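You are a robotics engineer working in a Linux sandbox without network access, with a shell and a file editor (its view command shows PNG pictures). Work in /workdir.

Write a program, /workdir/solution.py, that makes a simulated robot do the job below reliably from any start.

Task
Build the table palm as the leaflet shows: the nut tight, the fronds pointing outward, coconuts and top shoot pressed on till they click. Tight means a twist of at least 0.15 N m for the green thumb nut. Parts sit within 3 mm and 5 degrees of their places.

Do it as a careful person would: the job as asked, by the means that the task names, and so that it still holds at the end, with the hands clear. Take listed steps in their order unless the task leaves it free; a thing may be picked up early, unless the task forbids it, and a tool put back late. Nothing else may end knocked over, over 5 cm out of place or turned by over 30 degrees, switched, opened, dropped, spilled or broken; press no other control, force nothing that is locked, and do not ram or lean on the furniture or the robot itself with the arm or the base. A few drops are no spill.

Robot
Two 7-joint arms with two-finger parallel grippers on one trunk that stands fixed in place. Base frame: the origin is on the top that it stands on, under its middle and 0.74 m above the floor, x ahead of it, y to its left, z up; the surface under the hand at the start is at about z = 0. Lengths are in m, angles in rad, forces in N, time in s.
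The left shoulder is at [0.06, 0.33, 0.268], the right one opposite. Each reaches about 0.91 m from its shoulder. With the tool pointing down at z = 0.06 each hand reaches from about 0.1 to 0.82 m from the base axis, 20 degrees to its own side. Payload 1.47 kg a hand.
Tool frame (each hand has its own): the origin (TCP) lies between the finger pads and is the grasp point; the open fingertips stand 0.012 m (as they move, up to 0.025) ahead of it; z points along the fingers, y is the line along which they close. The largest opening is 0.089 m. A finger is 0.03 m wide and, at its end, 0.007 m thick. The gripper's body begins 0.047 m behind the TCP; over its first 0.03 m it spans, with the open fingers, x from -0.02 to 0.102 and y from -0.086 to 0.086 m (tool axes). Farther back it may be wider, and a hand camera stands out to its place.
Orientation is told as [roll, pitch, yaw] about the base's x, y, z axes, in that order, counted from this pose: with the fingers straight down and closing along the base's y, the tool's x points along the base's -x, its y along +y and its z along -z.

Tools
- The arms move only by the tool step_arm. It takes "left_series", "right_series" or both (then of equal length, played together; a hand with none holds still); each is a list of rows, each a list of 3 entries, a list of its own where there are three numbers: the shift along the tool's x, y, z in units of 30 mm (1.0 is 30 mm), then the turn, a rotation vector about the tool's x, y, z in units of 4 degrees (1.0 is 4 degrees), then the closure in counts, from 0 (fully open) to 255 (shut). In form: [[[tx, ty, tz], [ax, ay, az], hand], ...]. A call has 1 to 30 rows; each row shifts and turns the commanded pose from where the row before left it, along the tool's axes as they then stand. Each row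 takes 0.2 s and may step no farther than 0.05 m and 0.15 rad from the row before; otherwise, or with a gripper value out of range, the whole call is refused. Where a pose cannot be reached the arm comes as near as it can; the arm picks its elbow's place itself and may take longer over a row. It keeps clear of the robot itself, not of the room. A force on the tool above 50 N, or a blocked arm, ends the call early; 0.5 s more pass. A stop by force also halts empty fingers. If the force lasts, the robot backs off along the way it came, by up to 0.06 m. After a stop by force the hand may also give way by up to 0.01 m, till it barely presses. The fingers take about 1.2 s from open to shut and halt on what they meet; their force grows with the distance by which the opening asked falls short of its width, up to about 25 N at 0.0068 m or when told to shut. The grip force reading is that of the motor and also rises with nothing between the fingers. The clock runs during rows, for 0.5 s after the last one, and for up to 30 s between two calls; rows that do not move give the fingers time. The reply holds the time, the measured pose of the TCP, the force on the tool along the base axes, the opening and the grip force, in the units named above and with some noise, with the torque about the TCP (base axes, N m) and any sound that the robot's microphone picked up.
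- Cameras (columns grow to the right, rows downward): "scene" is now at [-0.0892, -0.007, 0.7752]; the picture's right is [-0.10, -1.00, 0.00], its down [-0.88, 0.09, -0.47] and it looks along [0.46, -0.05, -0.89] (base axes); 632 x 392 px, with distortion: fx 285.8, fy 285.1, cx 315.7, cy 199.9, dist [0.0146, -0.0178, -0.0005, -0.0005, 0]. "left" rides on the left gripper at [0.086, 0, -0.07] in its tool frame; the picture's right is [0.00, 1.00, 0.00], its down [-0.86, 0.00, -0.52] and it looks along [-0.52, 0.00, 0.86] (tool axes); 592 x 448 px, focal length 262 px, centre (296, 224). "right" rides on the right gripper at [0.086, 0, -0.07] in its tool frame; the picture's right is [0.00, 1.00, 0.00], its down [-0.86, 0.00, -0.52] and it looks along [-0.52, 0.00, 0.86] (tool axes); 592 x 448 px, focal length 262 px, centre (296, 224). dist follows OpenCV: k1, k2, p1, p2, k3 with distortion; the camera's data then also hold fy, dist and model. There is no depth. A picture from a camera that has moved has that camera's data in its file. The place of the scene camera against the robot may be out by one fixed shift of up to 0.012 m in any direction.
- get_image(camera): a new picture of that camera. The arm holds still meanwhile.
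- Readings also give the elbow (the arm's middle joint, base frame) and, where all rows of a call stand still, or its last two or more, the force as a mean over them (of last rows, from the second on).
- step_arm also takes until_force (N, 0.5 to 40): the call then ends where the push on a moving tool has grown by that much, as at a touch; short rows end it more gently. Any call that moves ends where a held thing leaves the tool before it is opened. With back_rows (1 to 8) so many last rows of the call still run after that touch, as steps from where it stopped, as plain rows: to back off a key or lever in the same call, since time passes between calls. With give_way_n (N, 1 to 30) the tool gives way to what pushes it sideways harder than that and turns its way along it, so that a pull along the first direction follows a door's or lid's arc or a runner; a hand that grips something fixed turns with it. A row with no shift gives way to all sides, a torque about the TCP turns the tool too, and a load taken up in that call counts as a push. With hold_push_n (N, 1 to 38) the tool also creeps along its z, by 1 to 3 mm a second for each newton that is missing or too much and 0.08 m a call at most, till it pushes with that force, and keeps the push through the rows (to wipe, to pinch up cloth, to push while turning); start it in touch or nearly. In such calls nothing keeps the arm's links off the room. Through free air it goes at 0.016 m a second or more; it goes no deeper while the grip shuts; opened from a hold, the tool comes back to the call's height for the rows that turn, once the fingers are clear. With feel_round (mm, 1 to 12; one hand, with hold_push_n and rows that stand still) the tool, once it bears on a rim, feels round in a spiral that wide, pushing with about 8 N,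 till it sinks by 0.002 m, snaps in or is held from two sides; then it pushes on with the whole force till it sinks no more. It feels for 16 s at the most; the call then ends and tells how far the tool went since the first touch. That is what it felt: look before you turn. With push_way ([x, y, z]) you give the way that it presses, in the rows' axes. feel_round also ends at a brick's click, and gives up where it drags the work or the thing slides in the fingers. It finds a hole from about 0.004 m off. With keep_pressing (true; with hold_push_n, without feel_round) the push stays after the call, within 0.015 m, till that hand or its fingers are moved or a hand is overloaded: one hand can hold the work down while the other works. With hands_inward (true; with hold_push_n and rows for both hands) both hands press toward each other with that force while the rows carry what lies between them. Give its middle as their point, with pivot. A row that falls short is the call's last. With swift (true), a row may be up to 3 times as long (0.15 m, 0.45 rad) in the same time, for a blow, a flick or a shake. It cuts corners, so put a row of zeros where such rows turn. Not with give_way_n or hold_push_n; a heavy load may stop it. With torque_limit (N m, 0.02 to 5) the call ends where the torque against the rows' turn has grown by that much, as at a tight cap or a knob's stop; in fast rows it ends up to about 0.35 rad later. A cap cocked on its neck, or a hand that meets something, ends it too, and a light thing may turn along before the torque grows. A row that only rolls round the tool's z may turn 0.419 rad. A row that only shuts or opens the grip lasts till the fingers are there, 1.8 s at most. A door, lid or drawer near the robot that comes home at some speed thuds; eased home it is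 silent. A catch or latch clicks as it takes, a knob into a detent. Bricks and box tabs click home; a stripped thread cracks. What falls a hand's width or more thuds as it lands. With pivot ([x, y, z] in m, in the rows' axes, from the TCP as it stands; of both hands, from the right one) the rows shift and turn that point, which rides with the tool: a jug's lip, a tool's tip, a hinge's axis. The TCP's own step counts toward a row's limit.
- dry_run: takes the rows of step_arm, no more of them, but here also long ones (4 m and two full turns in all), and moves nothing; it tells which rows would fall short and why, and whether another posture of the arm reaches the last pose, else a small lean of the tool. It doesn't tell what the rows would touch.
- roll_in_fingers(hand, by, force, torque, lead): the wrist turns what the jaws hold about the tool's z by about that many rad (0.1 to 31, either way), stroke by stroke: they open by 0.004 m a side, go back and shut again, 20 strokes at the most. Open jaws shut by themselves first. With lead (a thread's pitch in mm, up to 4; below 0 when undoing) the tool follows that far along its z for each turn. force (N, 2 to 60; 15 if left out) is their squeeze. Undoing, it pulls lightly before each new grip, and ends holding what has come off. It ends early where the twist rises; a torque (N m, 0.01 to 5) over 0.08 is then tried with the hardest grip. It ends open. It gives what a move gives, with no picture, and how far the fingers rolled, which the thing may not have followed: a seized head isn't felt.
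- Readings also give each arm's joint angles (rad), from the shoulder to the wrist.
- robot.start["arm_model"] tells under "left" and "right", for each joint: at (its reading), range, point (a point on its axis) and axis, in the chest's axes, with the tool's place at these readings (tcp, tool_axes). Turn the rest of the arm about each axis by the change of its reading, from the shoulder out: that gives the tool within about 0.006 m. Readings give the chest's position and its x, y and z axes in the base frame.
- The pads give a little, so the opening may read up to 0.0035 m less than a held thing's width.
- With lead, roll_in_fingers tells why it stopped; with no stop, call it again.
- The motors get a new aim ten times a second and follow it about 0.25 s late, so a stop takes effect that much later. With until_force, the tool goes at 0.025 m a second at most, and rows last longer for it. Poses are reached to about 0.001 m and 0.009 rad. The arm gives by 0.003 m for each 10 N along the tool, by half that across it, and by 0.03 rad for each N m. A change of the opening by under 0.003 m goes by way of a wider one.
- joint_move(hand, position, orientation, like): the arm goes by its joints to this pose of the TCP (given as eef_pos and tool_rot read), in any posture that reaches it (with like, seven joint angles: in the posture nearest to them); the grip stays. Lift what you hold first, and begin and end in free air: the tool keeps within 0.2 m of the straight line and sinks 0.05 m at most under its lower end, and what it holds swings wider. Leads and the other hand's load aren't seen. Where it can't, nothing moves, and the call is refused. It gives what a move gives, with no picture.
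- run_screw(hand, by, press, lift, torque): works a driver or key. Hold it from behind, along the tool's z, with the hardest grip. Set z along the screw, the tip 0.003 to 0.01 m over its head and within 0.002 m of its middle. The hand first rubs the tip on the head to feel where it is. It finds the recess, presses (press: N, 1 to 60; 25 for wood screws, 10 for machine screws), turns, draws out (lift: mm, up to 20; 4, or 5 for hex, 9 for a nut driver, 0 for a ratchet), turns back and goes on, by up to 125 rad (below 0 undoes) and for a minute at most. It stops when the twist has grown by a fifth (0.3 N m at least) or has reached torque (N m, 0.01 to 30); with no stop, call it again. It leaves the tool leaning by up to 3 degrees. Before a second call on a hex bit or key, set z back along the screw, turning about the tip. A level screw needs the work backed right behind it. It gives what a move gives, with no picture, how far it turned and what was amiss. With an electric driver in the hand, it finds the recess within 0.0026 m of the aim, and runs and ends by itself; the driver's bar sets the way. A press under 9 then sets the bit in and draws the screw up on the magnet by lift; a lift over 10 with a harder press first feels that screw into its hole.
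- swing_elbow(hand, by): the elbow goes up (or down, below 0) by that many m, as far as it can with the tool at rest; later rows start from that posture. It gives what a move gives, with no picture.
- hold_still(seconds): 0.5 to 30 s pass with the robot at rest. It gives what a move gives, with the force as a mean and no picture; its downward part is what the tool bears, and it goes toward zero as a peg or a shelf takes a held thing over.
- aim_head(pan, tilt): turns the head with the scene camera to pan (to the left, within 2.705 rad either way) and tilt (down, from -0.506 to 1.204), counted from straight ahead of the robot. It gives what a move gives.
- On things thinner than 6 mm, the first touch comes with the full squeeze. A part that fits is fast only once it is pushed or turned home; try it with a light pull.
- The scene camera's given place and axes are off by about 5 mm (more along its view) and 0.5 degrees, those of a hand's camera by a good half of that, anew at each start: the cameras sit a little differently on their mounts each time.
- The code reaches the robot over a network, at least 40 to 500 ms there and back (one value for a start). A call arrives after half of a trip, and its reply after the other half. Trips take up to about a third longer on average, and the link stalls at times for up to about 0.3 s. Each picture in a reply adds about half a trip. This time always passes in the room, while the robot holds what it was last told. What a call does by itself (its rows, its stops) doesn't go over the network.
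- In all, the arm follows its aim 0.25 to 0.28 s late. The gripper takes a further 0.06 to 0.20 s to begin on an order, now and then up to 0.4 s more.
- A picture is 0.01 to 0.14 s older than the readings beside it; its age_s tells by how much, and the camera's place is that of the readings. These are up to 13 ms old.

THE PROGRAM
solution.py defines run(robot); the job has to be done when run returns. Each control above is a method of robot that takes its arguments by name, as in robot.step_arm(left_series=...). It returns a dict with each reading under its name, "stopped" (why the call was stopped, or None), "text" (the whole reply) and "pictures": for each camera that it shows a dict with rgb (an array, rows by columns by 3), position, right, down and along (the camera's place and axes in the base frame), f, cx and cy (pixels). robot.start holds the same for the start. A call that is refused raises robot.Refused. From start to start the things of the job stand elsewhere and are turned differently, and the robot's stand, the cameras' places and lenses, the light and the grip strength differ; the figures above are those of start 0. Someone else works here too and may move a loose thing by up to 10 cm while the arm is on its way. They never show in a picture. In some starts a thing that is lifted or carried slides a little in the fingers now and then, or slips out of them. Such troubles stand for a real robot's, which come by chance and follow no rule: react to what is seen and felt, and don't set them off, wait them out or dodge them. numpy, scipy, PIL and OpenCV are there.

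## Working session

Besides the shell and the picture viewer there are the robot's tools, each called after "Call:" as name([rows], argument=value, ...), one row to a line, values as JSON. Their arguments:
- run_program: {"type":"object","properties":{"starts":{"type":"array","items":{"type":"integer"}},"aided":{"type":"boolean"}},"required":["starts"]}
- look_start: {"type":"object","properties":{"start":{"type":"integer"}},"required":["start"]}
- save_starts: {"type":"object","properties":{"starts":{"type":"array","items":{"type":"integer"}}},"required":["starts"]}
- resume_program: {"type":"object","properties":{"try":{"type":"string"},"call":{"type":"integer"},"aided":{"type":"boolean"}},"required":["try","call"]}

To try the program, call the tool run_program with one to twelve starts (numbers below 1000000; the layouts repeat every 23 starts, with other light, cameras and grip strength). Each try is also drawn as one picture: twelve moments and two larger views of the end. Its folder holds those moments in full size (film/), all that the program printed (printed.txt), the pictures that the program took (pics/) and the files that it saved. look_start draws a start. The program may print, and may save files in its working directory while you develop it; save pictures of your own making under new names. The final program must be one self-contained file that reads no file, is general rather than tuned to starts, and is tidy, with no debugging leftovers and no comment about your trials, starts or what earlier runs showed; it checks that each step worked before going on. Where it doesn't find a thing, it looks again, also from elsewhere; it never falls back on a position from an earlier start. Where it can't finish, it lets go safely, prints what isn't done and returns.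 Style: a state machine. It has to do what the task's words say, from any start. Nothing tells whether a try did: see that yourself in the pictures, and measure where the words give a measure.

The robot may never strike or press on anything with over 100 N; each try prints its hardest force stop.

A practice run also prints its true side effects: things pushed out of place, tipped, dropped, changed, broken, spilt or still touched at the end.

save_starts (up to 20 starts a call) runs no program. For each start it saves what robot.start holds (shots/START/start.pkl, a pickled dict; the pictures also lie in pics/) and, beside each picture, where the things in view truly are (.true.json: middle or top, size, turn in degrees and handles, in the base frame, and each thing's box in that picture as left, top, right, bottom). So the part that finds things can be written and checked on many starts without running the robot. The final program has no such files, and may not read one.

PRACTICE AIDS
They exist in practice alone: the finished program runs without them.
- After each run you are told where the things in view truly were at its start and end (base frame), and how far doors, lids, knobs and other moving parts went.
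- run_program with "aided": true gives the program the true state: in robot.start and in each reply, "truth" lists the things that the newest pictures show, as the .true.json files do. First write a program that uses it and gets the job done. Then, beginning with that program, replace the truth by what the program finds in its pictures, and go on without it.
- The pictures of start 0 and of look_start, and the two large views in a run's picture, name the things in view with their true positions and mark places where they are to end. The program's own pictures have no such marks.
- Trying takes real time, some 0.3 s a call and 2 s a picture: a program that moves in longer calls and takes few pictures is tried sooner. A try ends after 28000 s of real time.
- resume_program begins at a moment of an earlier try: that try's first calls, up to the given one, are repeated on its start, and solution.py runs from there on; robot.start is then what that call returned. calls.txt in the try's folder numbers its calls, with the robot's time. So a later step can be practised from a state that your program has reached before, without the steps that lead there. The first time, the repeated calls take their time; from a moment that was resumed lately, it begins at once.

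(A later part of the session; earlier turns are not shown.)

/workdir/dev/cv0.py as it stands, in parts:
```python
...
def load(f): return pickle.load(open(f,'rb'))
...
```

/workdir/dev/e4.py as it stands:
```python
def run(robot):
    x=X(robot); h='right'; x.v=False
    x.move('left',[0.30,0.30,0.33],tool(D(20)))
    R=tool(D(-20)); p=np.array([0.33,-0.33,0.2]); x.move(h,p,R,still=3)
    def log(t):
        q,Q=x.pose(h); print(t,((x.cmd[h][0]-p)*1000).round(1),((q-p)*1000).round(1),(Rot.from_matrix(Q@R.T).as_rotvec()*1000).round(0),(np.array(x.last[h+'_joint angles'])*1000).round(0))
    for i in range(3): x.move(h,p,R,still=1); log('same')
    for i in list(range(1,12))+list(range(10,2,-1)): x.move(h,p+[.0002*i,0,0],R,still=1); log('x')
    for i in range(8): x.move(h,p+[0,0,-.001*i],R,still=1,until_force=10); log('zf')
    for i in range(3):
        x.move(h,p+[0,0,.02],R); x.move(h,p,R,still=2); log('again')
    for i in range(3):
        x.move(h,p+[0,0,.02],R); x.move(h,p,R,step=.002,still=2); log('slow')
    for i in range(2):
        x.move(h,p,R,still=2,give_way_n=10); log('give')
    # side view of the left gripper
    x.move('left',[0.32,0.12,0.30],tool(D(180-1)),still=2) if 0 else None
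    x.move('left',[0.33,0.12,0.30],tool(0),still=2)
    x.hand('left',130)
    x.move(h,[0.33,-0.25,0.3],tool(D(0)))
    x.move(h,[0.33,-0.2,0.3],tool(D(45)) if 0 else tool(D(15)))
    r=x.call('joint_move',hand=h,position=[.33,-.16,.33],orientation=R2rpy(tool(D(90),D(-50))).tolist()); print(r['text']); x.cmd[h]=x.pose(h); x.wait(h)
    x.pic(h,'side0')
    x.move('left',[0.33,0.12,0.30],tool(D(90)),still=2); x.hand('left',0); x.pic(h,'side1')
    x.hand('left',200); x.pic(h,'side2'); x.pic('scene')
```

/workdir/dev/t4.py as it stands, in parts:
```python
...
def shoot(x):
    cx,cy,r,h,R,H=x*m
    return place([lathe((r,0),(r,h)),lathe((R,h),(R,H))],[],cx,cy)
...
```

```bash
cd /workdir && cat > dev/mont.py <<'E'
import sys,cv2,numpy as np
out=sys.argv[1]; cols=int(sys.argv[2]); sc=float(sys.argv[3]); ims=[cv2.imread(f) for f in sys.argv[4:]]
h=max(i.shape[0] for i in ims); w=max(i.shape[1] for i in ims)
L=[]
for f,i in zip(sys.argv[4:],ims):
    c=np.zeros((h,w,3),np.uint8); c[:i.shape[0],:i.shape[1]]=i; c=cv2.resize(c,None,fx=sc,fy=sc,interpolation=cv2.INTER_AREA if sc<1 else cv2.INTER_CUBIC); cv2.putText(c,f.split('/')[-1][:-4],(4,14),0,.45,(0,255,255),1); L.append(c)
while len(L)%cols: L.append(L[0]*0)
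cv2.imwrite(out,np.vstack([np.hstack(L[i:i+cols]) for i in range(0,len(L),cols)]))
E
d=runs/008_start25; python3 dev/mont.py v/a.png 3 1 $d/L0.png $d/L1.png $d/L2.png $d/L3.png $d/L4.png $d/L5.png $d/L6.png $d/R2.png $d/S.png; cat $d/printed.txt; python3 -c "
import pickle;s=pickle.load(open('shots/0/start.pkl','rb'));import pprint;pprint.pprint(s['arm_model'],width=200);print(s.keys())"
```

```text
1.6 [-0.819, -0.305, 0.529, 1.897, 0.152, 1.51, 2.822] [0.225, -0.271, 0.344, 1.901, 0.091, 1.494, -2.59]
13.4 [0.18, -0.576, 0.307, 2.176, 0.201, 1.346, -0.183] [-0.808, -0.41, -0.119, 2.082, -0.054, 1.29, 0.044]
16.6 [-0.293, -0.532, -0.04, 2.176, -0.026, 1.325, 0.023] [-0.445, -0.552, 0.195, 2.176, 0.12, 1.335, -0.112]
19.9 [-0.791, -0.607, -0.422, 2.169, -0.281, 1.37, 0.264] [0.115, -0.681, 0.572, 2.155, 0.407, 1.419, -0.377]
22.7 [-0.55, -0.122, -0.468, 1.955, -0.096, 0.777, 0.072] [-0.182, -0.169, 0.824, 1.955, 0.199, 0.782, -0.134]
27.0 [-0.122, -0.108, -0.049, 1.958, -0.014, 0.768, 0.01] [-0.469, -0.122, 0.445, 1.957, 0.087, 0.775, -0.058]
30.7 [0.222, -0.108, 0.288, 1.95, 0.042, 0.773, -0.026] [-1.002, -0.49, 0.031, 2.299, 0.033, 0.806, -0.028]
35.0 [0.813, -0.833, 0.391, 2.286, 0.353, 1.484, -0.379] [-1.002, -0.489, 0.033, 2.299, 0.033, 0.806, -0.026]
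40.8 [-0.389, -0.182, -0.564, 1.646, -0.101, 1.651, 0.093] [-1.038, -0.159, -0.012, 1.662, 0.0, 1.634, 0.002]
{'left': {'at': [0.47037, -0.09564, 0.04014, 2.05635, 0.00401, 1.18089, -2.63265],
          'axis': [[0.0, 0.0, -1.0], [0.4532, 0.8914, 0.0], [0.0852, -0.0433, -0.9954], [0.4885, 0.8726, 0.0038], [-0.8078, 0.4505, 0.3802], [0.4871, 0.8733, 0.0001], [0.0, -0.0001, 1.0]],
          'point': [[0.06, 0.33, 0.0], [0.06, 0.33, 0.0], [0.035, 0.3427, 0.2917], [0.0806, 0.3171, 0.2967], [0.3829, 0.1482, 0.2382], [0.3829, 0.1482, 0.2382], [0.4492, 0.1112, 0.1412]],
          'range': [[-3.05433, 3.05433], [-2.02458, 2.05949], [-3.05433, 3.05433], [-0.05236, 3.15905], [-3.05433, 3.05433], [-1.65806, 3.10669], [-3.05433, 3.05433]],
          'slides': [False, False, False, False, False, False, False],
          'tcp': [0.4492, 0.1112, -0.0086],
          'tool_axes': [[-1.0, -0.0001, 0.0], [-0.0001, 1.0, 0.0001], [0.0, 0.0001, -1.0]]},
 'right': {'at': [1.33238, -0.67893, -0.7861, 2.21657, -0.46461, 1.4563, -2.41362],
           'axis': [[0.0, 0.0, 1.0], [-0.9717, 0.2362, 0.0], [-0.1483, -0.6102, 0.7783], [-0.5566, 0.702, 0.4443], [0.7421, 0.6605, -0.114], [-0.6649, 0.7469, -0.0009], [0.0007, -0.0005, -1.0]],
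           'point': [[0.06, -0.33, 0.0], [0.06, -0.33, 0.0], [0.0165, -0.5088, 0.2281], [0.0595, -0.4895, 0.2514], [0.3426, -0.2839, 0.2812], [0.3426, -0.2839, 0.2812], [0.3994, -0.2334, 0.1842]],
           'range': [[-3.05433, 3.05433], [-2.02458, 2.05949], [-3.05433, 3.05433], [-0.05236, 3.15905], [-3.05433, 3.05433], [-1.65806, 3.10669], [-3.05433, 3.05433]],
           'slides': [False, False, False, False, False, False, False],
           'tcp': [0.3995, -0.2335, 0.0344],
           'tool_axes': [[-1.0, 0.0006, -0.0007], [0.0006, 1.0, -0.0005], [0.0007, -0.0005, -1.0]]}}
dict_keys(['stopped', 'text', 'time', 'left_eef_pos', 'left_tool_rot', 'left_ft_force', 'left_moment', 'left_finger_gap', 'left_gripper_force', 'left_joint angles', 'left_elbow', 'right_eef_pos', 'right_tool_rot', 'right_ft_force', 'right_moment', 'right_finger_gap', 'right_gripper_force', 'right_joint angles', 'right_elbow', 'chest position', 'chest axes', 'head pan, tilt', 'pictures', 'arm_model'])
```

View /workdir/v/a.png

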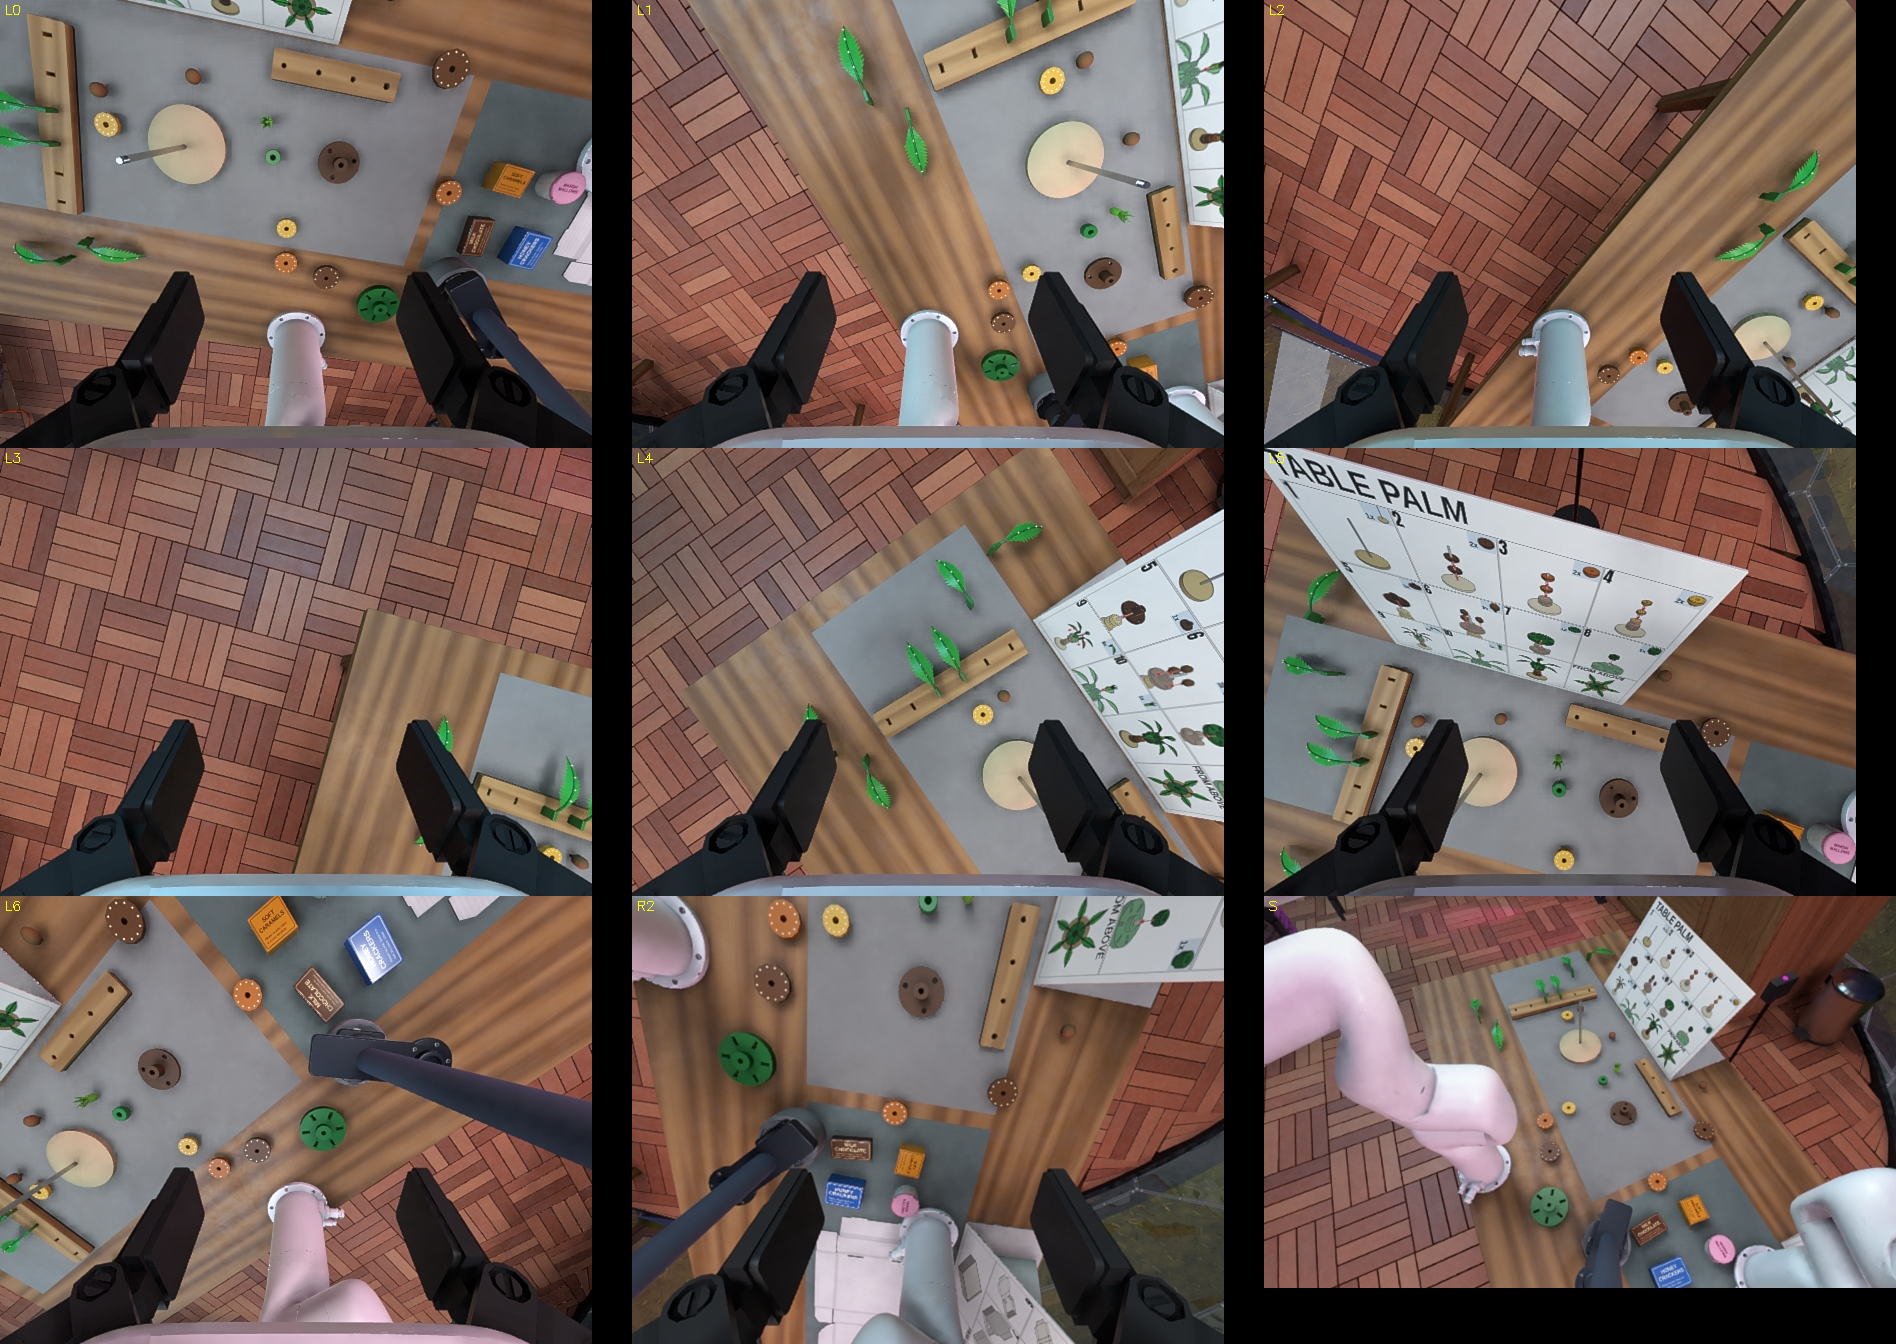

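```bash
cd /workdir && python3 -c "
import pickle,numpy as np
from scipy.spatial.transform import Rotation as Rot
R0=np.diag([-1.,1.,-1.])
for i in range(0,23,3):
    s=pickle.load(open(f'shots/{i}/start.pkl','rb'))
    for h in ('left','right'):
        p=s['pictures'][h]; R=Rot.from_euler('xyz',s[h+'_tool_rot']).as_matrix()@R0
        print(i,h,[k for k in p if k not in('rgb','position','right','down','along')],p['f'],p['cx'],p['cy'],p['rgb'].shape,(R.T@(np.array(p['position'])-s[h+'_eef_pos'])).round(4),(R.T@p['along']).round(3),s[h+'_joint angles'][6])
print(p['right'],p['position']); print(s['text'])
"; ls runs/008_start25/pics | head -5; cat runs/008_start25/pics/$(ls runs/008_start25/pics | head -1); head -5 runs/008_start25/calls.txt; df -h . | tail -1
```

```text
0 left ['f', 'cx', 'cy', 'age_s'] 262.1 296.0 224.0 (448, 592, 3) [ 0.0855 -0.0002 -0.0703] [-0.518  0.002  0.856] -2.632
0 right ['f', 'cx', 'cy', 'age_s'] 262.1 296.0 224.0 (448, 592, 3) [ 0.0868  0.0001 -0.069 ] [-0.518  0.001  0.855] -2.414
3 left ['f', 'cx', 'cy', 'age_s'] 262.1 296.0 224.0 (448, 592, 3) [ 0.0862  0.0005 -0.0704] [-0.517  0.001  0.856] 1.599
3 right ['f', 'cx', 'cy', 'age_s'] 262.1 296.0 224.0 (448, 592, 3) [ 0.0858 -0.0007 -0.0692] [-0.517  0.002  0.856] -2.37
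6 left ['f', 'cx', 'cy', 'age_s'] 262.1 296.0 224.0 (448, 592, 3) [ 0.0865 -0.0002 -0.0703] [-0.517  0.001  0.856] -2.7
6 right ['f', 'cx', 'cy', 'age_s'] 262.1 296.0 224.0 (448, 592, 3) [ 0.0858  0.0002 -0.069 ] [-0.517  0.     0.856] -2.464
9 left ['f', 'cx', 'cy', 'age_s'] 262.1 296.0 224.0 (448, 592, 3) [ 0.0863 -0.0004 -0.0704] [-0.516 -0.     0.856] -2.429
9 right ['f', 'cx', 'cy', 'age_s'] 262.1 296.0 224.0 (448, 592, 3) [ 0.0864  0.0004 -0.0692] [-0.517 -0.001  0.856] -2.471
12 left ['f', 'cx', 'cy', 'age_s'] 262.1 296.0 224.0 (448, 592, 3) [ 0.0856  0.0001 -0.0702] [-0.518 -0.     0.855] -2.688
12 right ['f', 'cx', 'cy', 'age_s'] 262.1 296.0 224.0 (448, 592, 3) [ 0.0868 -0.0002 -0.0694] [-0.518 -0.     0.855] -2.429
15 left ['f', 'cx', 'cy', 'age_s'] 262.1 296.0 224.0 (448, 592, 3) [ 0.0863  0.0004 -0.0703] [-0.518 -0.001  0.856] 1.602
15 right ['f', 'cx', 'cy', 'age_s'] 262.1 296.0 224.0 (448, 592, 3) [ 0.0858 -0.0004 -0.0692] [-0.518 -0.     0.856] -2.402
18 left ['f', 'cx', 'cy', 'age_s'] 262.1 296.0 224.0 (448, 592, 3) [ 0.0861  0.0004 -0.0704] [-0.518 -0.001  0.856] -2.674
18 right ['f', 'cx', 'cy', 'age_s'] 262.1 296.0 224.0 (448, 592, 3) [ 0.0862 -0.0008 -0.0693] [-0.518 -0.001  0.855] -2.426
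21 left ['f', 'cx', 'cy', 'age_s'] 262.1 296.0 224.0 (448, 592, 3) [ 0.0867  0.     -0.0703] [-0.518  0.     0.856] 2.546
21 right ['f', 'cx', 'cy', 'age_s'] 262.1 296.0 224.0 (448, 592, 3) [ 0.0858  0.0001 -0.0692] [-0.518  0.001  0.855] -2.388
[-6.e-04  1.e+00  8.e-04] [0.376  0.0317 0.3767]
time: 0.0
left_eef_pos: [0.3724, 0.4898, 0.3533]
left_tool_rot: [0.0, 0.0, 0.0]
left_ft_force: [0.6, 0.1, 0.2]
left_moment: [0.02, 0.04, 0.02]
left_finger_gap: 0.0887
left_gripper_force: 0.1
left_joint angles: [-0.834, -0.449, 0.278, 2.094, 0.119, 1.482, 2.546]
left_elbow: [0.0128, 0.2598, 0.5575]
right_eef_pos: [0.4618, 0.0316, 0.3075]
right_tool_rot: [0.0, 0.0, 0.0]
right_ft_force: [0.2, 0.5, 0.1]
right_moment: [0.0, 0.01, 0.02]
right_finger_gap: 0.0887
right_gripper_force: 0.0
right_joint angles: [0.611, 0.216, 0.14, 1.548, -0.031, 1.381, -2.388]
right_elbow: [0.1506, -0.2599, 0.5433]
chest position: [0.0002, 0.0001, 0.2678]
chest axes: [[1.0, 0.0, 0.0], [0.0, 1.0, 0.0], [0.0, 0.0, 1.0]]
head pan, tilt: [0.586, 1.171]
000_left.json
000_left.png
000_right.json
000_right.png
000_scene.json
{"position": [0.3614, 0.399, 0.3941], "right": [0.0004, 1.0, 0.0007], "down": [0.8559, -0.0006, 0.5172], "along": [0.5172, 0.0005, -0.8559], "f": 262.1, "cx": 296.0, "cy": 224.0, "age_s": 0.044}1 1.6 s step_arm
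2 8.2 s step_arm
3 13.4 s step_arm
4 13.5 s get_image
5 13.7 s get_image
/dev/vda        252G  1.7G   80G   3% /
```

```bash
mkdir -p /workdir/dev/src && cd /workdir/dev && cat > src/a_geometry.py <<'E'
"""Builds the table palm: rings, collar, coconuts, crown, nut, fronds and top shoot."""
import itertools
from dataclasses import dataclass, field

import cv2
import numpy as np
from scipy import ndimage
from scipy.spatial import ConvexHull
from scipy.spatial.transform import Rotation

MM = 0.001
DEG = np.pi / 180
DOWNWARD = np.diag([-1.0, 1.0, -1.0])


class Setback(Exception):
    """A step did not work out; the state machine decides how to go on."""


# ---------------------------------------------------------------- geometry

def frame(position=(0, 0, 0), axes=np.eye(3)):
    pose = np.eye(4)
    pose[:3, :3], pose[:3, 3] = axes, position
    return pose


def shift(x=0.0, y=0.0, z=0.0):
    return frame((x, y, z))


def turn(x=0.0, y=0.0, z=0.0):
    return frame(axes=Rotation.from_rotvec((x, y, z)).as_matrix())


def inverse(pose):
    return np.linalg.inv(pose)


def carry(pose, points):
    """Points of a frame (or of a stack of frames) in the frame above it."""
    moved = np.asarray(points, float) @ np.swapaxes(pose[..., :3, :3], -1, -2)
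    return moved + (pose[..., None, :3, 3] if np.ndim(points) > 1 else pose[..., :3, 3])


def spin(axes):
    return Rotation.from_matrix(axes[..., :3, :3]).as_rotvec()


def difference(pose, origin):
    """Shift and turn, along the base's axes, that lead from origin to pose."""
    return np.r_[pose[:3, 3] - origin[:3, 3], spin(pose[:3, :3] @ origin[:3, :3].T)]


def nudged(pose, change):
    return frame(pose[:3, 3] + change[:3], turn(*change[3:])[:3, :3] @ pose[:3, :3])


def norm(vectors):
    return np.linalg.norm(vectors, axis=-1)


def unit(vectors):
    return vectors / np.maximum(norm(vectors), 1e-12)[..., None]


def wrap(angle, period=2 * np.pi):
    return (angle + period / 2) % period - period / 2


def heading(vector):
    return np.arctan2(vector[..., 1], vector[..., 0])


def angle_between(a, b):
    return np.arccos(np.clip(np.sum(unit(np.asarray(a, float)) * unit(np.asarray(b, float)), axis=-1), -1, 1))


def tool_pose(position, yaw, tilt=0.0, roll=0.0):
    """Fingers down, the camera on the side `yaw`; a positive tilt raises the camera."""
    return shift(*position) @ turn(z=yaw + np.pi) @ turn(x=roll, y=tilt) @ frame(axes=DOWNWARD)


def tool_angles(pose):
    """The yaw, tilt and roll that tool_pose takes."""
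    axes = pose[..., :3, :3] @ DOWNWARD
    yaw = np.arctan2(axes[..., 1, 0] - axes[..., 0, 1], axes[..., 0, 0] + axes[..., 1, 1])
    lean = spin(Rotation.from_rotvec(np.multiply.outer(-yaw, (0, 0, 1.0))).as_matrix() @ axes)
    return wrap(yaw - np.pi), lean[..., 1], lean[..., 0]


def straight(start, goal, step=0.03, swing=0.1):
    """Poses on the straight way from start to goal, the start left out."""
    change = difference(goal, start)
    count = int(max(1, np.ceil(norm(change[:3]) / step - 1e-6), np.ceil(norm(change[3:]) / swing - 1e-6)))
    return [nudged(start, change * k / count) for k in range(1, count + 1)]


def circle(radius, z, corners=36, centre=(0, 0)):
    angles = np.arange(corners) * 2 * np.pi / corners
    return np.c_[centre[0] + radius * np.cos(angles), centre[1] + radius * np.sin(angles), np.full(corners, z)]


def lathe(*profile, corners=36):
    return np.vstack([circle(radius, z, corners) for radius, z in profile])


def grid(xs, ys, zs):
    return np.array(list(itertools.product(xs, ys, zs)), float)

E
cat > src/b_arm.py <<'E'

# ---------------------------------------------------------------- arms

OPEN, SHUT = 0.0885, 0.0
ROWS_PER_CALL = 30


def fingertip(gap):
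    """How far the fingertips stand ahead of the TCP at this opening."""
    return np.interp(gap, [0, .008, .019, .037, .054, .072, .0885],
                     [.0248, .0253, .0254, .0247, .0224, .0186, .0126])


class Arm:
    """One arm: its kinematics, the pose it was last told, and its moves."""

    def __init__(self, robot, side):
        self.robot, self.side, self.readings = robot, side, robot.start
        model = robot.start["arm_model"][side]
        chest = frame(robot.start["chest position"], np.transpose(robot.start["chest axes"]))
        self.rest = np.array(model["at"])
        self.limits = np.array(model["range"])
        self.axes = unit(np.array(model["axis"]) @ chest[:3, :3].T)
        self.pivots = carry(chest, model["point"])
        self.rest_pose = chest @ frame(model["tcp"], Rotation.from_matrix(np.transpose(model["tool_axes"])).as_matrix())
        self.shoulder = self.pivots[0]
        self.outward = np.sign(self.shoulder[1])
        self.aim, self.aim_weight = self.pose, 1
        self.closure = 0
        self.lens = inverse(self.pose) @ camera_frame(robot.start["pictures"][side])
        self.mount = np.eye(4)
        self.calibrated = False

    @property
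    def pose(self):
        axes = Rotation.from_euler("xyz", self.readings[self.side + "_tool_rot"]).as_matrix()
        return frame(self.readings[self.side + "_eef_pos"], axes @ DOWNWARD)

    @property
    def joints(self):
        return np.array(self.readings[self.side + "_joint angles"])

    @property
    def gap(self):
        return self.readings[self.side + "_finger_gap"]

    @property
    def force(self):
        return np.array(self.readings[self.side + "_ft_force"])

    def chain(self, joints):
        """Tool poses, joint axes and joint pivots for a stack of postures."""
        link = np.tile(np.eye(4), (len(joints), 1, 1))
        axes, pivots = [], []
        for axis, pivot, angles in zip(self.axes, self.pivots, (joints - self.rest).T):
            axes.append(link[:, :3, :3] @ axis)
            pivots.append(carry(link, pivot))
            hinge = np.tile(np.eye(4), (len(joints), 1, 1))
            hinge[:, :3, :3] = Rotation.from_rotvec(np.outer(angles, axis)).as_matrix()
            hinge[:, :3, 3] = pivot - hinge[:, :3, :3] @ pivot
            link = link @ hinge
        return link @ self.rest_pose, np.stack(axes, 1), np.stack(pivots, 1)

    def postures(self, poses):
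        """Joint angles for a stack of tool poses, and each one's room to the arm's limits (below 0: out of reach)."""
        wrists = poses[:, :3, 3] - 0.15 * poses[:, :3, 2] - self.shoulder
        bearing = heading(wrists)
        stretch = np.clip(norm(wrists[:, :2]), 0.2, 0.72)
        twist = wrap(tool_angles(poses)[0] - bearing)
        zero = np.zeros(len(poses))
        joints = np.c_[-self.outward * bearing, 2.4 * stretch - 0.6, zero, 2.9 * stretch - 0.1, zero,
                       zero + 1.0, self.outward * twist]
        joints[:, 3] = np.interp(stretch, [0.2, 0.45, 0.72], [2.75, 2.2, 1.0])
        joints[:, 1] = np.interp(stretch, [0.2, 0.45, 0.72], [-0.6, 0.15, 0.9])
        free = [0, 1, 3, 4, 5, 6]
        for _ in range(14):
            reached, axes, pivots = self.chain(joints)
            error = np.c_[poses[:, :3, 3] - reached[:, :3, 3],
                          0.3 * spin(poses[:, :3, :3] @ np.swapaxes(reached[:, :3, :3], 1, 2))]
            levers = np.concatenate([np.cross(axes, reached[:, None, :3, 3] - pivots), 0.3 * axes], 2)[:, free]
            normal = levers @ np.swapaxes(levers, 1, 2) + 1e-4 * np.eye(6)
            step = np.linalg.solve(normal, levers @ error[..., None])[..., 0]
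            joints[:, free] += step / np.maximum(1, np.abs(step).max(1) / 0.5)[:, None]
        room = np.minimum(joints - self.limits[:, 0], self.limits[:, 1] - joints)
        room[:, 3] = np.minimum(room[:, 3], joints[:, 3] - 0.45)
        room[:, 5] = np.minimum(room[:, 5], joints[:, 5] - 0.1)
        room[:, 6] -= 0.1
        return joints, np.where(norm(error) < 1 * MM, room.min(1), -1.0)

    def polar(self, pose, wound=None):
        """Radius, bearing and height about the shoulder, the hand's twist against that bearing, tilt and roll."""
        offset = pose[:3, 3] - self.shoulder
        yaw, tilt, roll = tool_angles(pose)
        twist = yaw - heading(offset)
        near = 0.0 if wound is None else self.outward * wound
        return np.array([norm(offset[:2]), heading(offset), pose[2, 3], near + wrap(twist - near), tilt, roll])

    def from_polar(self, radius, bearing, height, twist=0.0, tilt=0.0, roll=0.0):
        x, y = self.shoulder[:2] + radius * np.array([np.cos(bearing), np.sin(bearing)])
        return tool_pose((x, y, height), bearing + twist, tilt, roll)

    def arc(self, goal, step=0.04, swing=0.13):
        """Poses that lead round the shoulder to goal without winding the wrist past its ends."""
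        start = self.polar(self.aim, self.joints[6])
        change = self.polar(goal, self.postures(goal[None])[0][0, 6]) - start
        length = norm(np.array([change[0], change[1] * (start[0] + max(change[0], 0)), change[2]]))
        turning = max(abs(change[1] + change[3]), abs(change[3]), abs(change[1])) + norm(change[4:])
        count = int(max(1, np.ceil(length / step), np.ceil(turning / swing)))
        return [self.from_polar(*(start + change * k / count)) for k in range(1, count + 1)]

    def rows(self, poses, start=None):
        rows, before = [], self.aim if start is None else start
        for pose in poses:
            step = inverse(before) @ pose
            rows.append([(step[:3, 3] / 0.03).tolist(), (spin(step) / (4 * DEG)).tolist(), self.closure])
            before = pose
        return rows

    def reaches(self, poses):
        """Whether the robot itself says that it can follow these poses."""
        stride = int(np.ceil(len(poses) / ROWS_PER_CALL))
        reply = self.robot.dry_run(**{self.side + "_series": self.rows(poses[::-1][::stride][::-1])})
        return not reply.get(self.side + " hand would fall short")

    def note(self, reply, aim=None):
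        """Takes a reply in; without `aim` the commanded pose is unknown and is taken from the readings."""
        self.readings = reply
        if aim is None:
            self.aim, self.aim_weight = self.pose, 1
        else:
            self.aim = aim
        return reply

    def play(self, poses, settle=1, **options):
        """Follows the poses, a row each; gives the last reply."""
        poses = list(poses) + [poses[-1]] * settle
        for first in range(0, len(poses), ROWS_PER_CALL):
            part = poses[first:first + ROWS_PER_CALL]
            reply = self.robot.step_arm(**{self.side + "_series": self.rows(part)}, **options)
            if reply["stopped"] or fell_short(reply) or "hold_push_n" in options or "give_way_n" in options:
                return self.note(reply)
            self.note(reply, part[-1])
        return reply

    def glide(self, goal, step=0.03, **options):
        return self.play(straight(self.aim, goal, step), **options)

    def set_gap(self, gap):
        self.closure = 255 if gap <= SHUT else int(np.clip(round((0.0905 - gap) / 0.000358), 0, 255))
        return self.play([self.aim], settle=0)

    def look(self):
        return View(self.robot.get_image(camera=self.side)["pictures"][self.side], self)


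def fell_short(reply):
    return "out of reach" in reply["text"]


def play_together(paths, settle=1):
    """Moves both arms at once, each along its own poses."""
    length = max(len(poses) for poses in paths.values()) + settle
    paths = {arm: list(poses) + [poses[-1]] * (length - len(poses)) for arm, poses in paths.items()}
    for first in range(0, length, ROWS_PER_CALL):
        parts = {arm: poses[first:first + ROWS_PER_CALL] for arm, poses in paths.items()}
        reply = next(iter(paths)).robot.step_arm(**{arm.side + "_series": arm.rows(parts[arm]) for arm in paths})
        spoilt = reply["stopped"] or fell_short(reply)
        for arm in paths:
            arm.note(reply, None if spoilt else parts[arm][-1])
        if spoilt:
            return False
    return True

E
cat > src/c_view.py <<'E'

# ---------------------------------------------------------------- pictures

def camera_frame(picture):
    axes = np.array([picture["right"], picture["down"], picture["along"]], float).T
    return frame(picture["position"], Rotation.from_matrix(axes).as_matrix())


class View:
    """A picture from a hand's camera."""

    def __init__(self, picture, arm):
        self.arm, self.gap = arm, arm.gap
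        self.rgb = np.ascontiguousarray(picture["rgb"])
        self.size = np.array(self.rgb.shape[1::-1])
        self.focal = picture["f"]
        self.centre = np.array([picture["cx"], picture["cy"]]) - 0.5
        self.told = camera_frame(picture)
        self.tool = self.told @ inverse(arm.lens)

    @property
    def pose(self):
        return self.told @ self.arm.mount

    @property
    def eye(self):
        return self.pose[:3, 3]

    def local(self, points):
        pose = self.pose
        return (np.asarray(points) - pose[:3, 3]) @ pose[:3, :3]

    def project(self, points):
        local = self.local(points)
        return local[..., :2] / np.maximum(local[..., 2:], 1e-3) * self.focal + self.centre

    def rays(self, pixels):
        flat = (np.asarray(pixels, float) - self.centre) / self.focal
        return np.concatenate([flat, np.ones(flat.shape[:-1] + (1,))], -1) @ self.pose[:3, :3].T

    def on_level(self, pixels, z):
        rays = self.rays(pixels)
        return self.eye + rays * ((z - self.eye[2]) / np.minimum(rays[..., 2], -1e-3))[..., None]

E
cat > rec.py <<'E'

# ---------------------------------------------------------------- development only
import pickle, os, time, traceback
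np.set_printoptions(precision=4, suppress=True, linewidth=170)
LOGF = None
def log(*a):
    global LOGF
    if LOGF is None: LOGF = open('log.txt', 'w')
    print(*a, file=LOGF, flush=True)
def extra(r):
    return [l for l in r.get('text', '').split('\n') if l and not l.startswith(('time', 'left_', 'right_', 'chest', 'head', 'left joints allow', 'right joints allow'))]
class Recorder:
    def __init__(s, robot):
        s._r = robot; s.start = robot.start; s.Refused = robot.Refused; s._f = open('rec.pkl', 'wb'); s.n = 0; s.npic = 0
        pickle.dump(('start', {}, robot.start), s._f)
    def __getattr__(s, name):
        if name.startswith('_'): raise AttributeError(name)
        def call(**k):
            r = getattr(s._r, name)(**k); s.n += 1
            q = dict(r); q.pop('truth', None)
            if q.get('pictures'):
                q['pictures'] = {c: dict(p, rgb=cv2.imencode('.png', p['rgb'])[1]) for c, p in q['pictures'].items()}
            pickle.dump((name, k, q), s._f); s._f.flush()
            if name == 'get_image':
                s.npic += 1; r['pictures'][k['camera']]['tag'] = s.n
            elif name != 'dry_run':
                hs = [h for h in ('left', 'right') if h + '_series' in k or k.get('hand') == h] or ['left', 'right']
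                o = {a: b for a, b in k.items() if 'series' not in a}
                log('  #%d %.1f %s' % (s.n, r['time'], name), o or '', *['%s n%d %s F%s M%s g%.4f/%.0f' % (h[0], len(k.get(h + '_series', [])), r[h + '_eef_pos'], r[h + '_ft_force'], r[h + '_moment'], r[h + '_finger_gap'], r[h + '_gripper_force']) for h in hs], r['stopped'] or '', extra(r) or '')
            return r
        return call
def read_rec(d):
    out = []
    with open(d + '/rec.pkl', 'rb') as f:
        while True:
            try: out.append(pickle.load(f))
            except Exception: return out
def unpack(r, n=None):
    r = dict(r)
    if r.get('pictures'): r['pictures'] = {c: dict(p, tag=n, rgb=cv2.imdecode(p['rgb'], 1) if p['rgb'].ndim < 3 else p['rgb']) for c, p in r['pictures'].items()}
    return r
class EndOfRecord(BaseException): pass
class Replay:
    class Refused(Exception): pass
    def __init__(s, d):
        s._c = read_rec(d); s.start = s._c[0][2]; s.n = 0
    def __getattr__(s, name):
        if name.startswith('_'): raise AttributeError(name)
        def call(**k):
            s.n += 1
            if s.n >= len(s._c) or s._c[s.n][0] != name: raise EndOfRecord((s.n, name))
            return unpack(s._c[s.n][2], s.n)
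        return call
def load_views(d):
    """all views of a recorded run, by call number, and the arms"""
    rb = Replay(d); arms = {h: Arm(rb, h) for h in ('left', 'right')}; V = {}
    for n, (name, k, r) in enumerate(rb._c):
        if 'left_eef_pos' in r:
            for a in arms.values(): a.readings = r
        if name == 'get_image':
            c = k['camera']
            if c in arms:
                V[n] = View(unpack(r, n)['pictures'][c], arms[c]); V[n].readings = arms[c].readings
    return arms, V
E
cat > mk.sh <<'E'
#!/bin/bash
# usage: mk.sh [experiment.py]  -> solution.py ; always rebuilds lib.py
cd /workdir/dev
cat src/*.py rec.py > lib.py
if [ -n "$1" ]; then cat lib.py $1 > ../solution.py; python3 -m py_compile ../solution.py; fi
E
cat > e6.py <<'E'
def run(robot):
    robot=Recorder(robot); arms=[Arm(robot,h) for h in ('left','right')]
    for a in arms: a.closure=255
    play_together({a:straight(a.aim,frame([*a.aim[:2,3],.38],a.aim[:3,:3])) for a in arms},0)
    L=[(.28,-50,10),(.28,10,10),(.28,70,10),(.54,45,22),(.54,3,22),(.54,-38,22)]
    R=[(.28,-70,10),(.28,-10,10),(.28,50,10),(.54,38,22),(.54,-3,22),(.54,-45,22)]
    for st in zip(L,R):
        G={a:a.from_polar(r,b*DEG,.38,0,t*DEG) for a,(r,b,t) in zip(arms,st)}
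        for k in range(3):
            P={}
            for a,(r,b,t) in zip(arms,st):
                d=[(0,0),(0,.06),(.06,0)][k]; d=turn(z=b*DEG)[:2,:2]@d; g=shift(*d)@G[a]
                P[a]=a.arc(g) if k==0 else straight(a.aim,g)
            ok=play_together(P,2)
            if not ok: print('short',st,k)
            for a in arms: a.look()
E
./mk.sh e6.py && python3 - <<'E'
from lib import *
import pickle
class R: start=pickle.load(open('../shots/3/start.pkl','rb'))
L=pickle.load(open('../runs/008_start25/log.pkl','rb'))
R.start=pickle.load(open('../shots/2/start.pkl','rb'))
for h in ('left','right'):
    a=Arm(R,h)
    for q0,ra,rb,r in L[:]:
        a.readings=r; T,_,_=a.chain(a.joints[None]); q,room=a.postures(a.pose[None])
        print(h,(difference(T[0],a.pose)*1000).round(1),a.joints.round(2),q[0].round(2),room.round(2),a.polar(a.pose,a.joints[6]).round(2)[3:])
    for r in (.15,.2,.3,.5,.6,.7,.72,.75,.8,.85):
        P=np.array([a.from_polar(r,.3,.02,0,t*DEG) for t in (-40,-25,0,25,45)]); q,room=a.postures(P); print(r,room.round(2),q[2].round(2))
    break
E
```

```text
left [ 0.   0.8  0.4  0.5 -0.4  0.2] [-0.82 -0.3   0.53  1.9   0.15  1.51  2.82] [-0.18 -0.26  0.    1.9  -0.    1.5   2.97] [-0.01] [2.97 0.   0.  ]
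left [-0.4 -0.2  0.5 -0.7  0.5 -1.6] [ 0.18 -0.58  0.31  2.18  0.2   1.35 -0.18] [ 0.61 -0.54  0.    2.18  0.    1.32  0.  ] [0.98] [0.   0.18 0.  ]
left [-0.4 -0.2  0.5 -1.   0.7  0.4] [ 0.18 -0.58  0.31  2.18  0.2   1.35 -0.18] [ 0.61 -0.54  0.    2.18  0.    1.32  0.  ] [0.98] [0.   0.18 0.  ]
left [ 0.   0.1 -0.2  0.4  0.9 -1.2] [-0.29 -0.53 -0.04  2.18 -0.03  1.32  0.02] [-0.35 -0.53  0.    2.18 -0.    1.32  0.  ] [0.98] [ 0.    0.17 -0.  ]
left [ 0.4 -0.   0.3  0.  -0.1  0.9] [-0.79 -0.61 -0.42  2.17 -0.28  1.37  0.26] [-1.4  -0.54  0.    2.18  0.    1.33 -0.  ] [0.98] [-0.    0.17  0.  ]
left [-0.3  0.4  0.1 -0.  -0.   2.1] [-0.55 -0.12 -0.47  1.96 -0.1   0.78  0.07] [-1.04 -0.11  0.    1.96 -0.01  0.77  0.01] [0.67] [ 0.    0.52 -0.  ]
left [ 0.2  0.5  0.3 -0.4  0.5  1.2] [-0.12 -0.11 -0.05  1.96 -0.01  0.77  0.01] [-0.17 -0.11  0.    1.96 -0.01  0.77  0.  ] [0.67] [-0.    0.52 -0.  ]
left [ 0.2  0.2 -0.2 -1.2  0.4 -0.1] [ 0.22 -0.11  0.29  1.95  0.04  0.77 -0.03] [ 0.53 -0.1   0.    1.95 -0.01  0.77  0.01] [0.67] [ 0.    0.52 -0.  ]
left [-0.4  0.1  0.1 -0.1 -0.3 -0.2] [ 0.81 -0.83  0.39  2.29  0.35  1.48 -0.38] [ 1.48 -0.74  0.    2.3   0.    1.4  -0.01] [0.86] [-0.01  0.18  0.  ]
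left [-0.2  0.4  0.2  0.7 -0.5  1.2] [-0.39 -0.18 -0.56  1.65 -0.1   1.65  0.09] [-1.04 -0.15  0.    1.65 -0.    1.65  0.01] [1.2] [ 0. -0. -0.]
0.15 [ 0.39  0.17 -0.22 -0.69 -0.82] [-0.3  -0.88  0.    3.38  0.    0.64 -0.  ]
0.2 [ 0.57  0.34 -0.03 -0.48 -0.75] [-0.3  -0.43  0.    3.19  0.    0.38 -0.  ]
0.3 [ 0.94  0.69  0.24 -0.59 -1.59] [-0.3  -0.06  0.    2.86 -0.    0.34 -0.  ]
0.5 [ 0.73  1.15  0.48 -0.26 -0.91] [-0.3   0.44  0.    2.12 -0.    0.58 -0.  ]
0.6 [-1.    0.36  0.67 -0.08 -0.68] [-0.3   0.7   0.    1.67 -0.    0.77 -0.  ]
0.7 [-1.   -1.    0.51  0.15 -0.45] [-0.3   1.09  0.    0.96 -0.    1.09 -0.  ]
0.72 [-1.   -1.    0.19  0.2  -0.4 ] [-0.3   1.26  0.    0.64 -0.    1.23 -0.  ]
0.75 [-1.   -1.   -1.    0.29 -0.32] [-0.3   1.57  0.    0.07 -0.    1.49 -0.  ]
0.8 [-1.   -1.   -1.    0.44 -0.16] [-0.3   1.61  0.    0.   -0.    1.5  -0.  ]
0.85 [-1.   -1.   -1.   -1.    0.07] [-0.3   1.61  0.    0.   -0.    1.48 -0.  ]
```

```bash
cd /workdir/dev && python3 - <<'E'
import re
s=open('src/b_arm.py').read()
a=s.index("        stretch = np.clip"); b=s.index("        free = [0, 1")
s=s[:a]+"""        twist = wrap(tool_angles(poses)[0] - bearing)
        lean = np.arcsin(np.clip(np.sum(poses[:, :2, 2] * unit(wrists[:, :2]), axis=1), -1, 1))
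        zero = np.zeros(len(poses))
        lift = np.interp(norm(wrists[:, :2]), [0.2, 0.45, 0.72], [-0.5, 0.2, 0.9])
        bend = np.interp(norm(wrists[:, :2]), [0.2, 0.45, 0.72], [2.9, 2.2, 1.0])
        joints = np.c_[-self.outward * bearing, lift, zero, bend, zero, np.pi - lift - bend - lean,
                       self.outward * twist]
"""+s[b:]
s=s.replace("        room[:, 5] = np.minimum(room[:, 5], joints[:, 5] - 0.1)\n","")
open('src/b_arm.py','w').write(s)
E
./mk.sh e6.py
```

```text
(no output)
```

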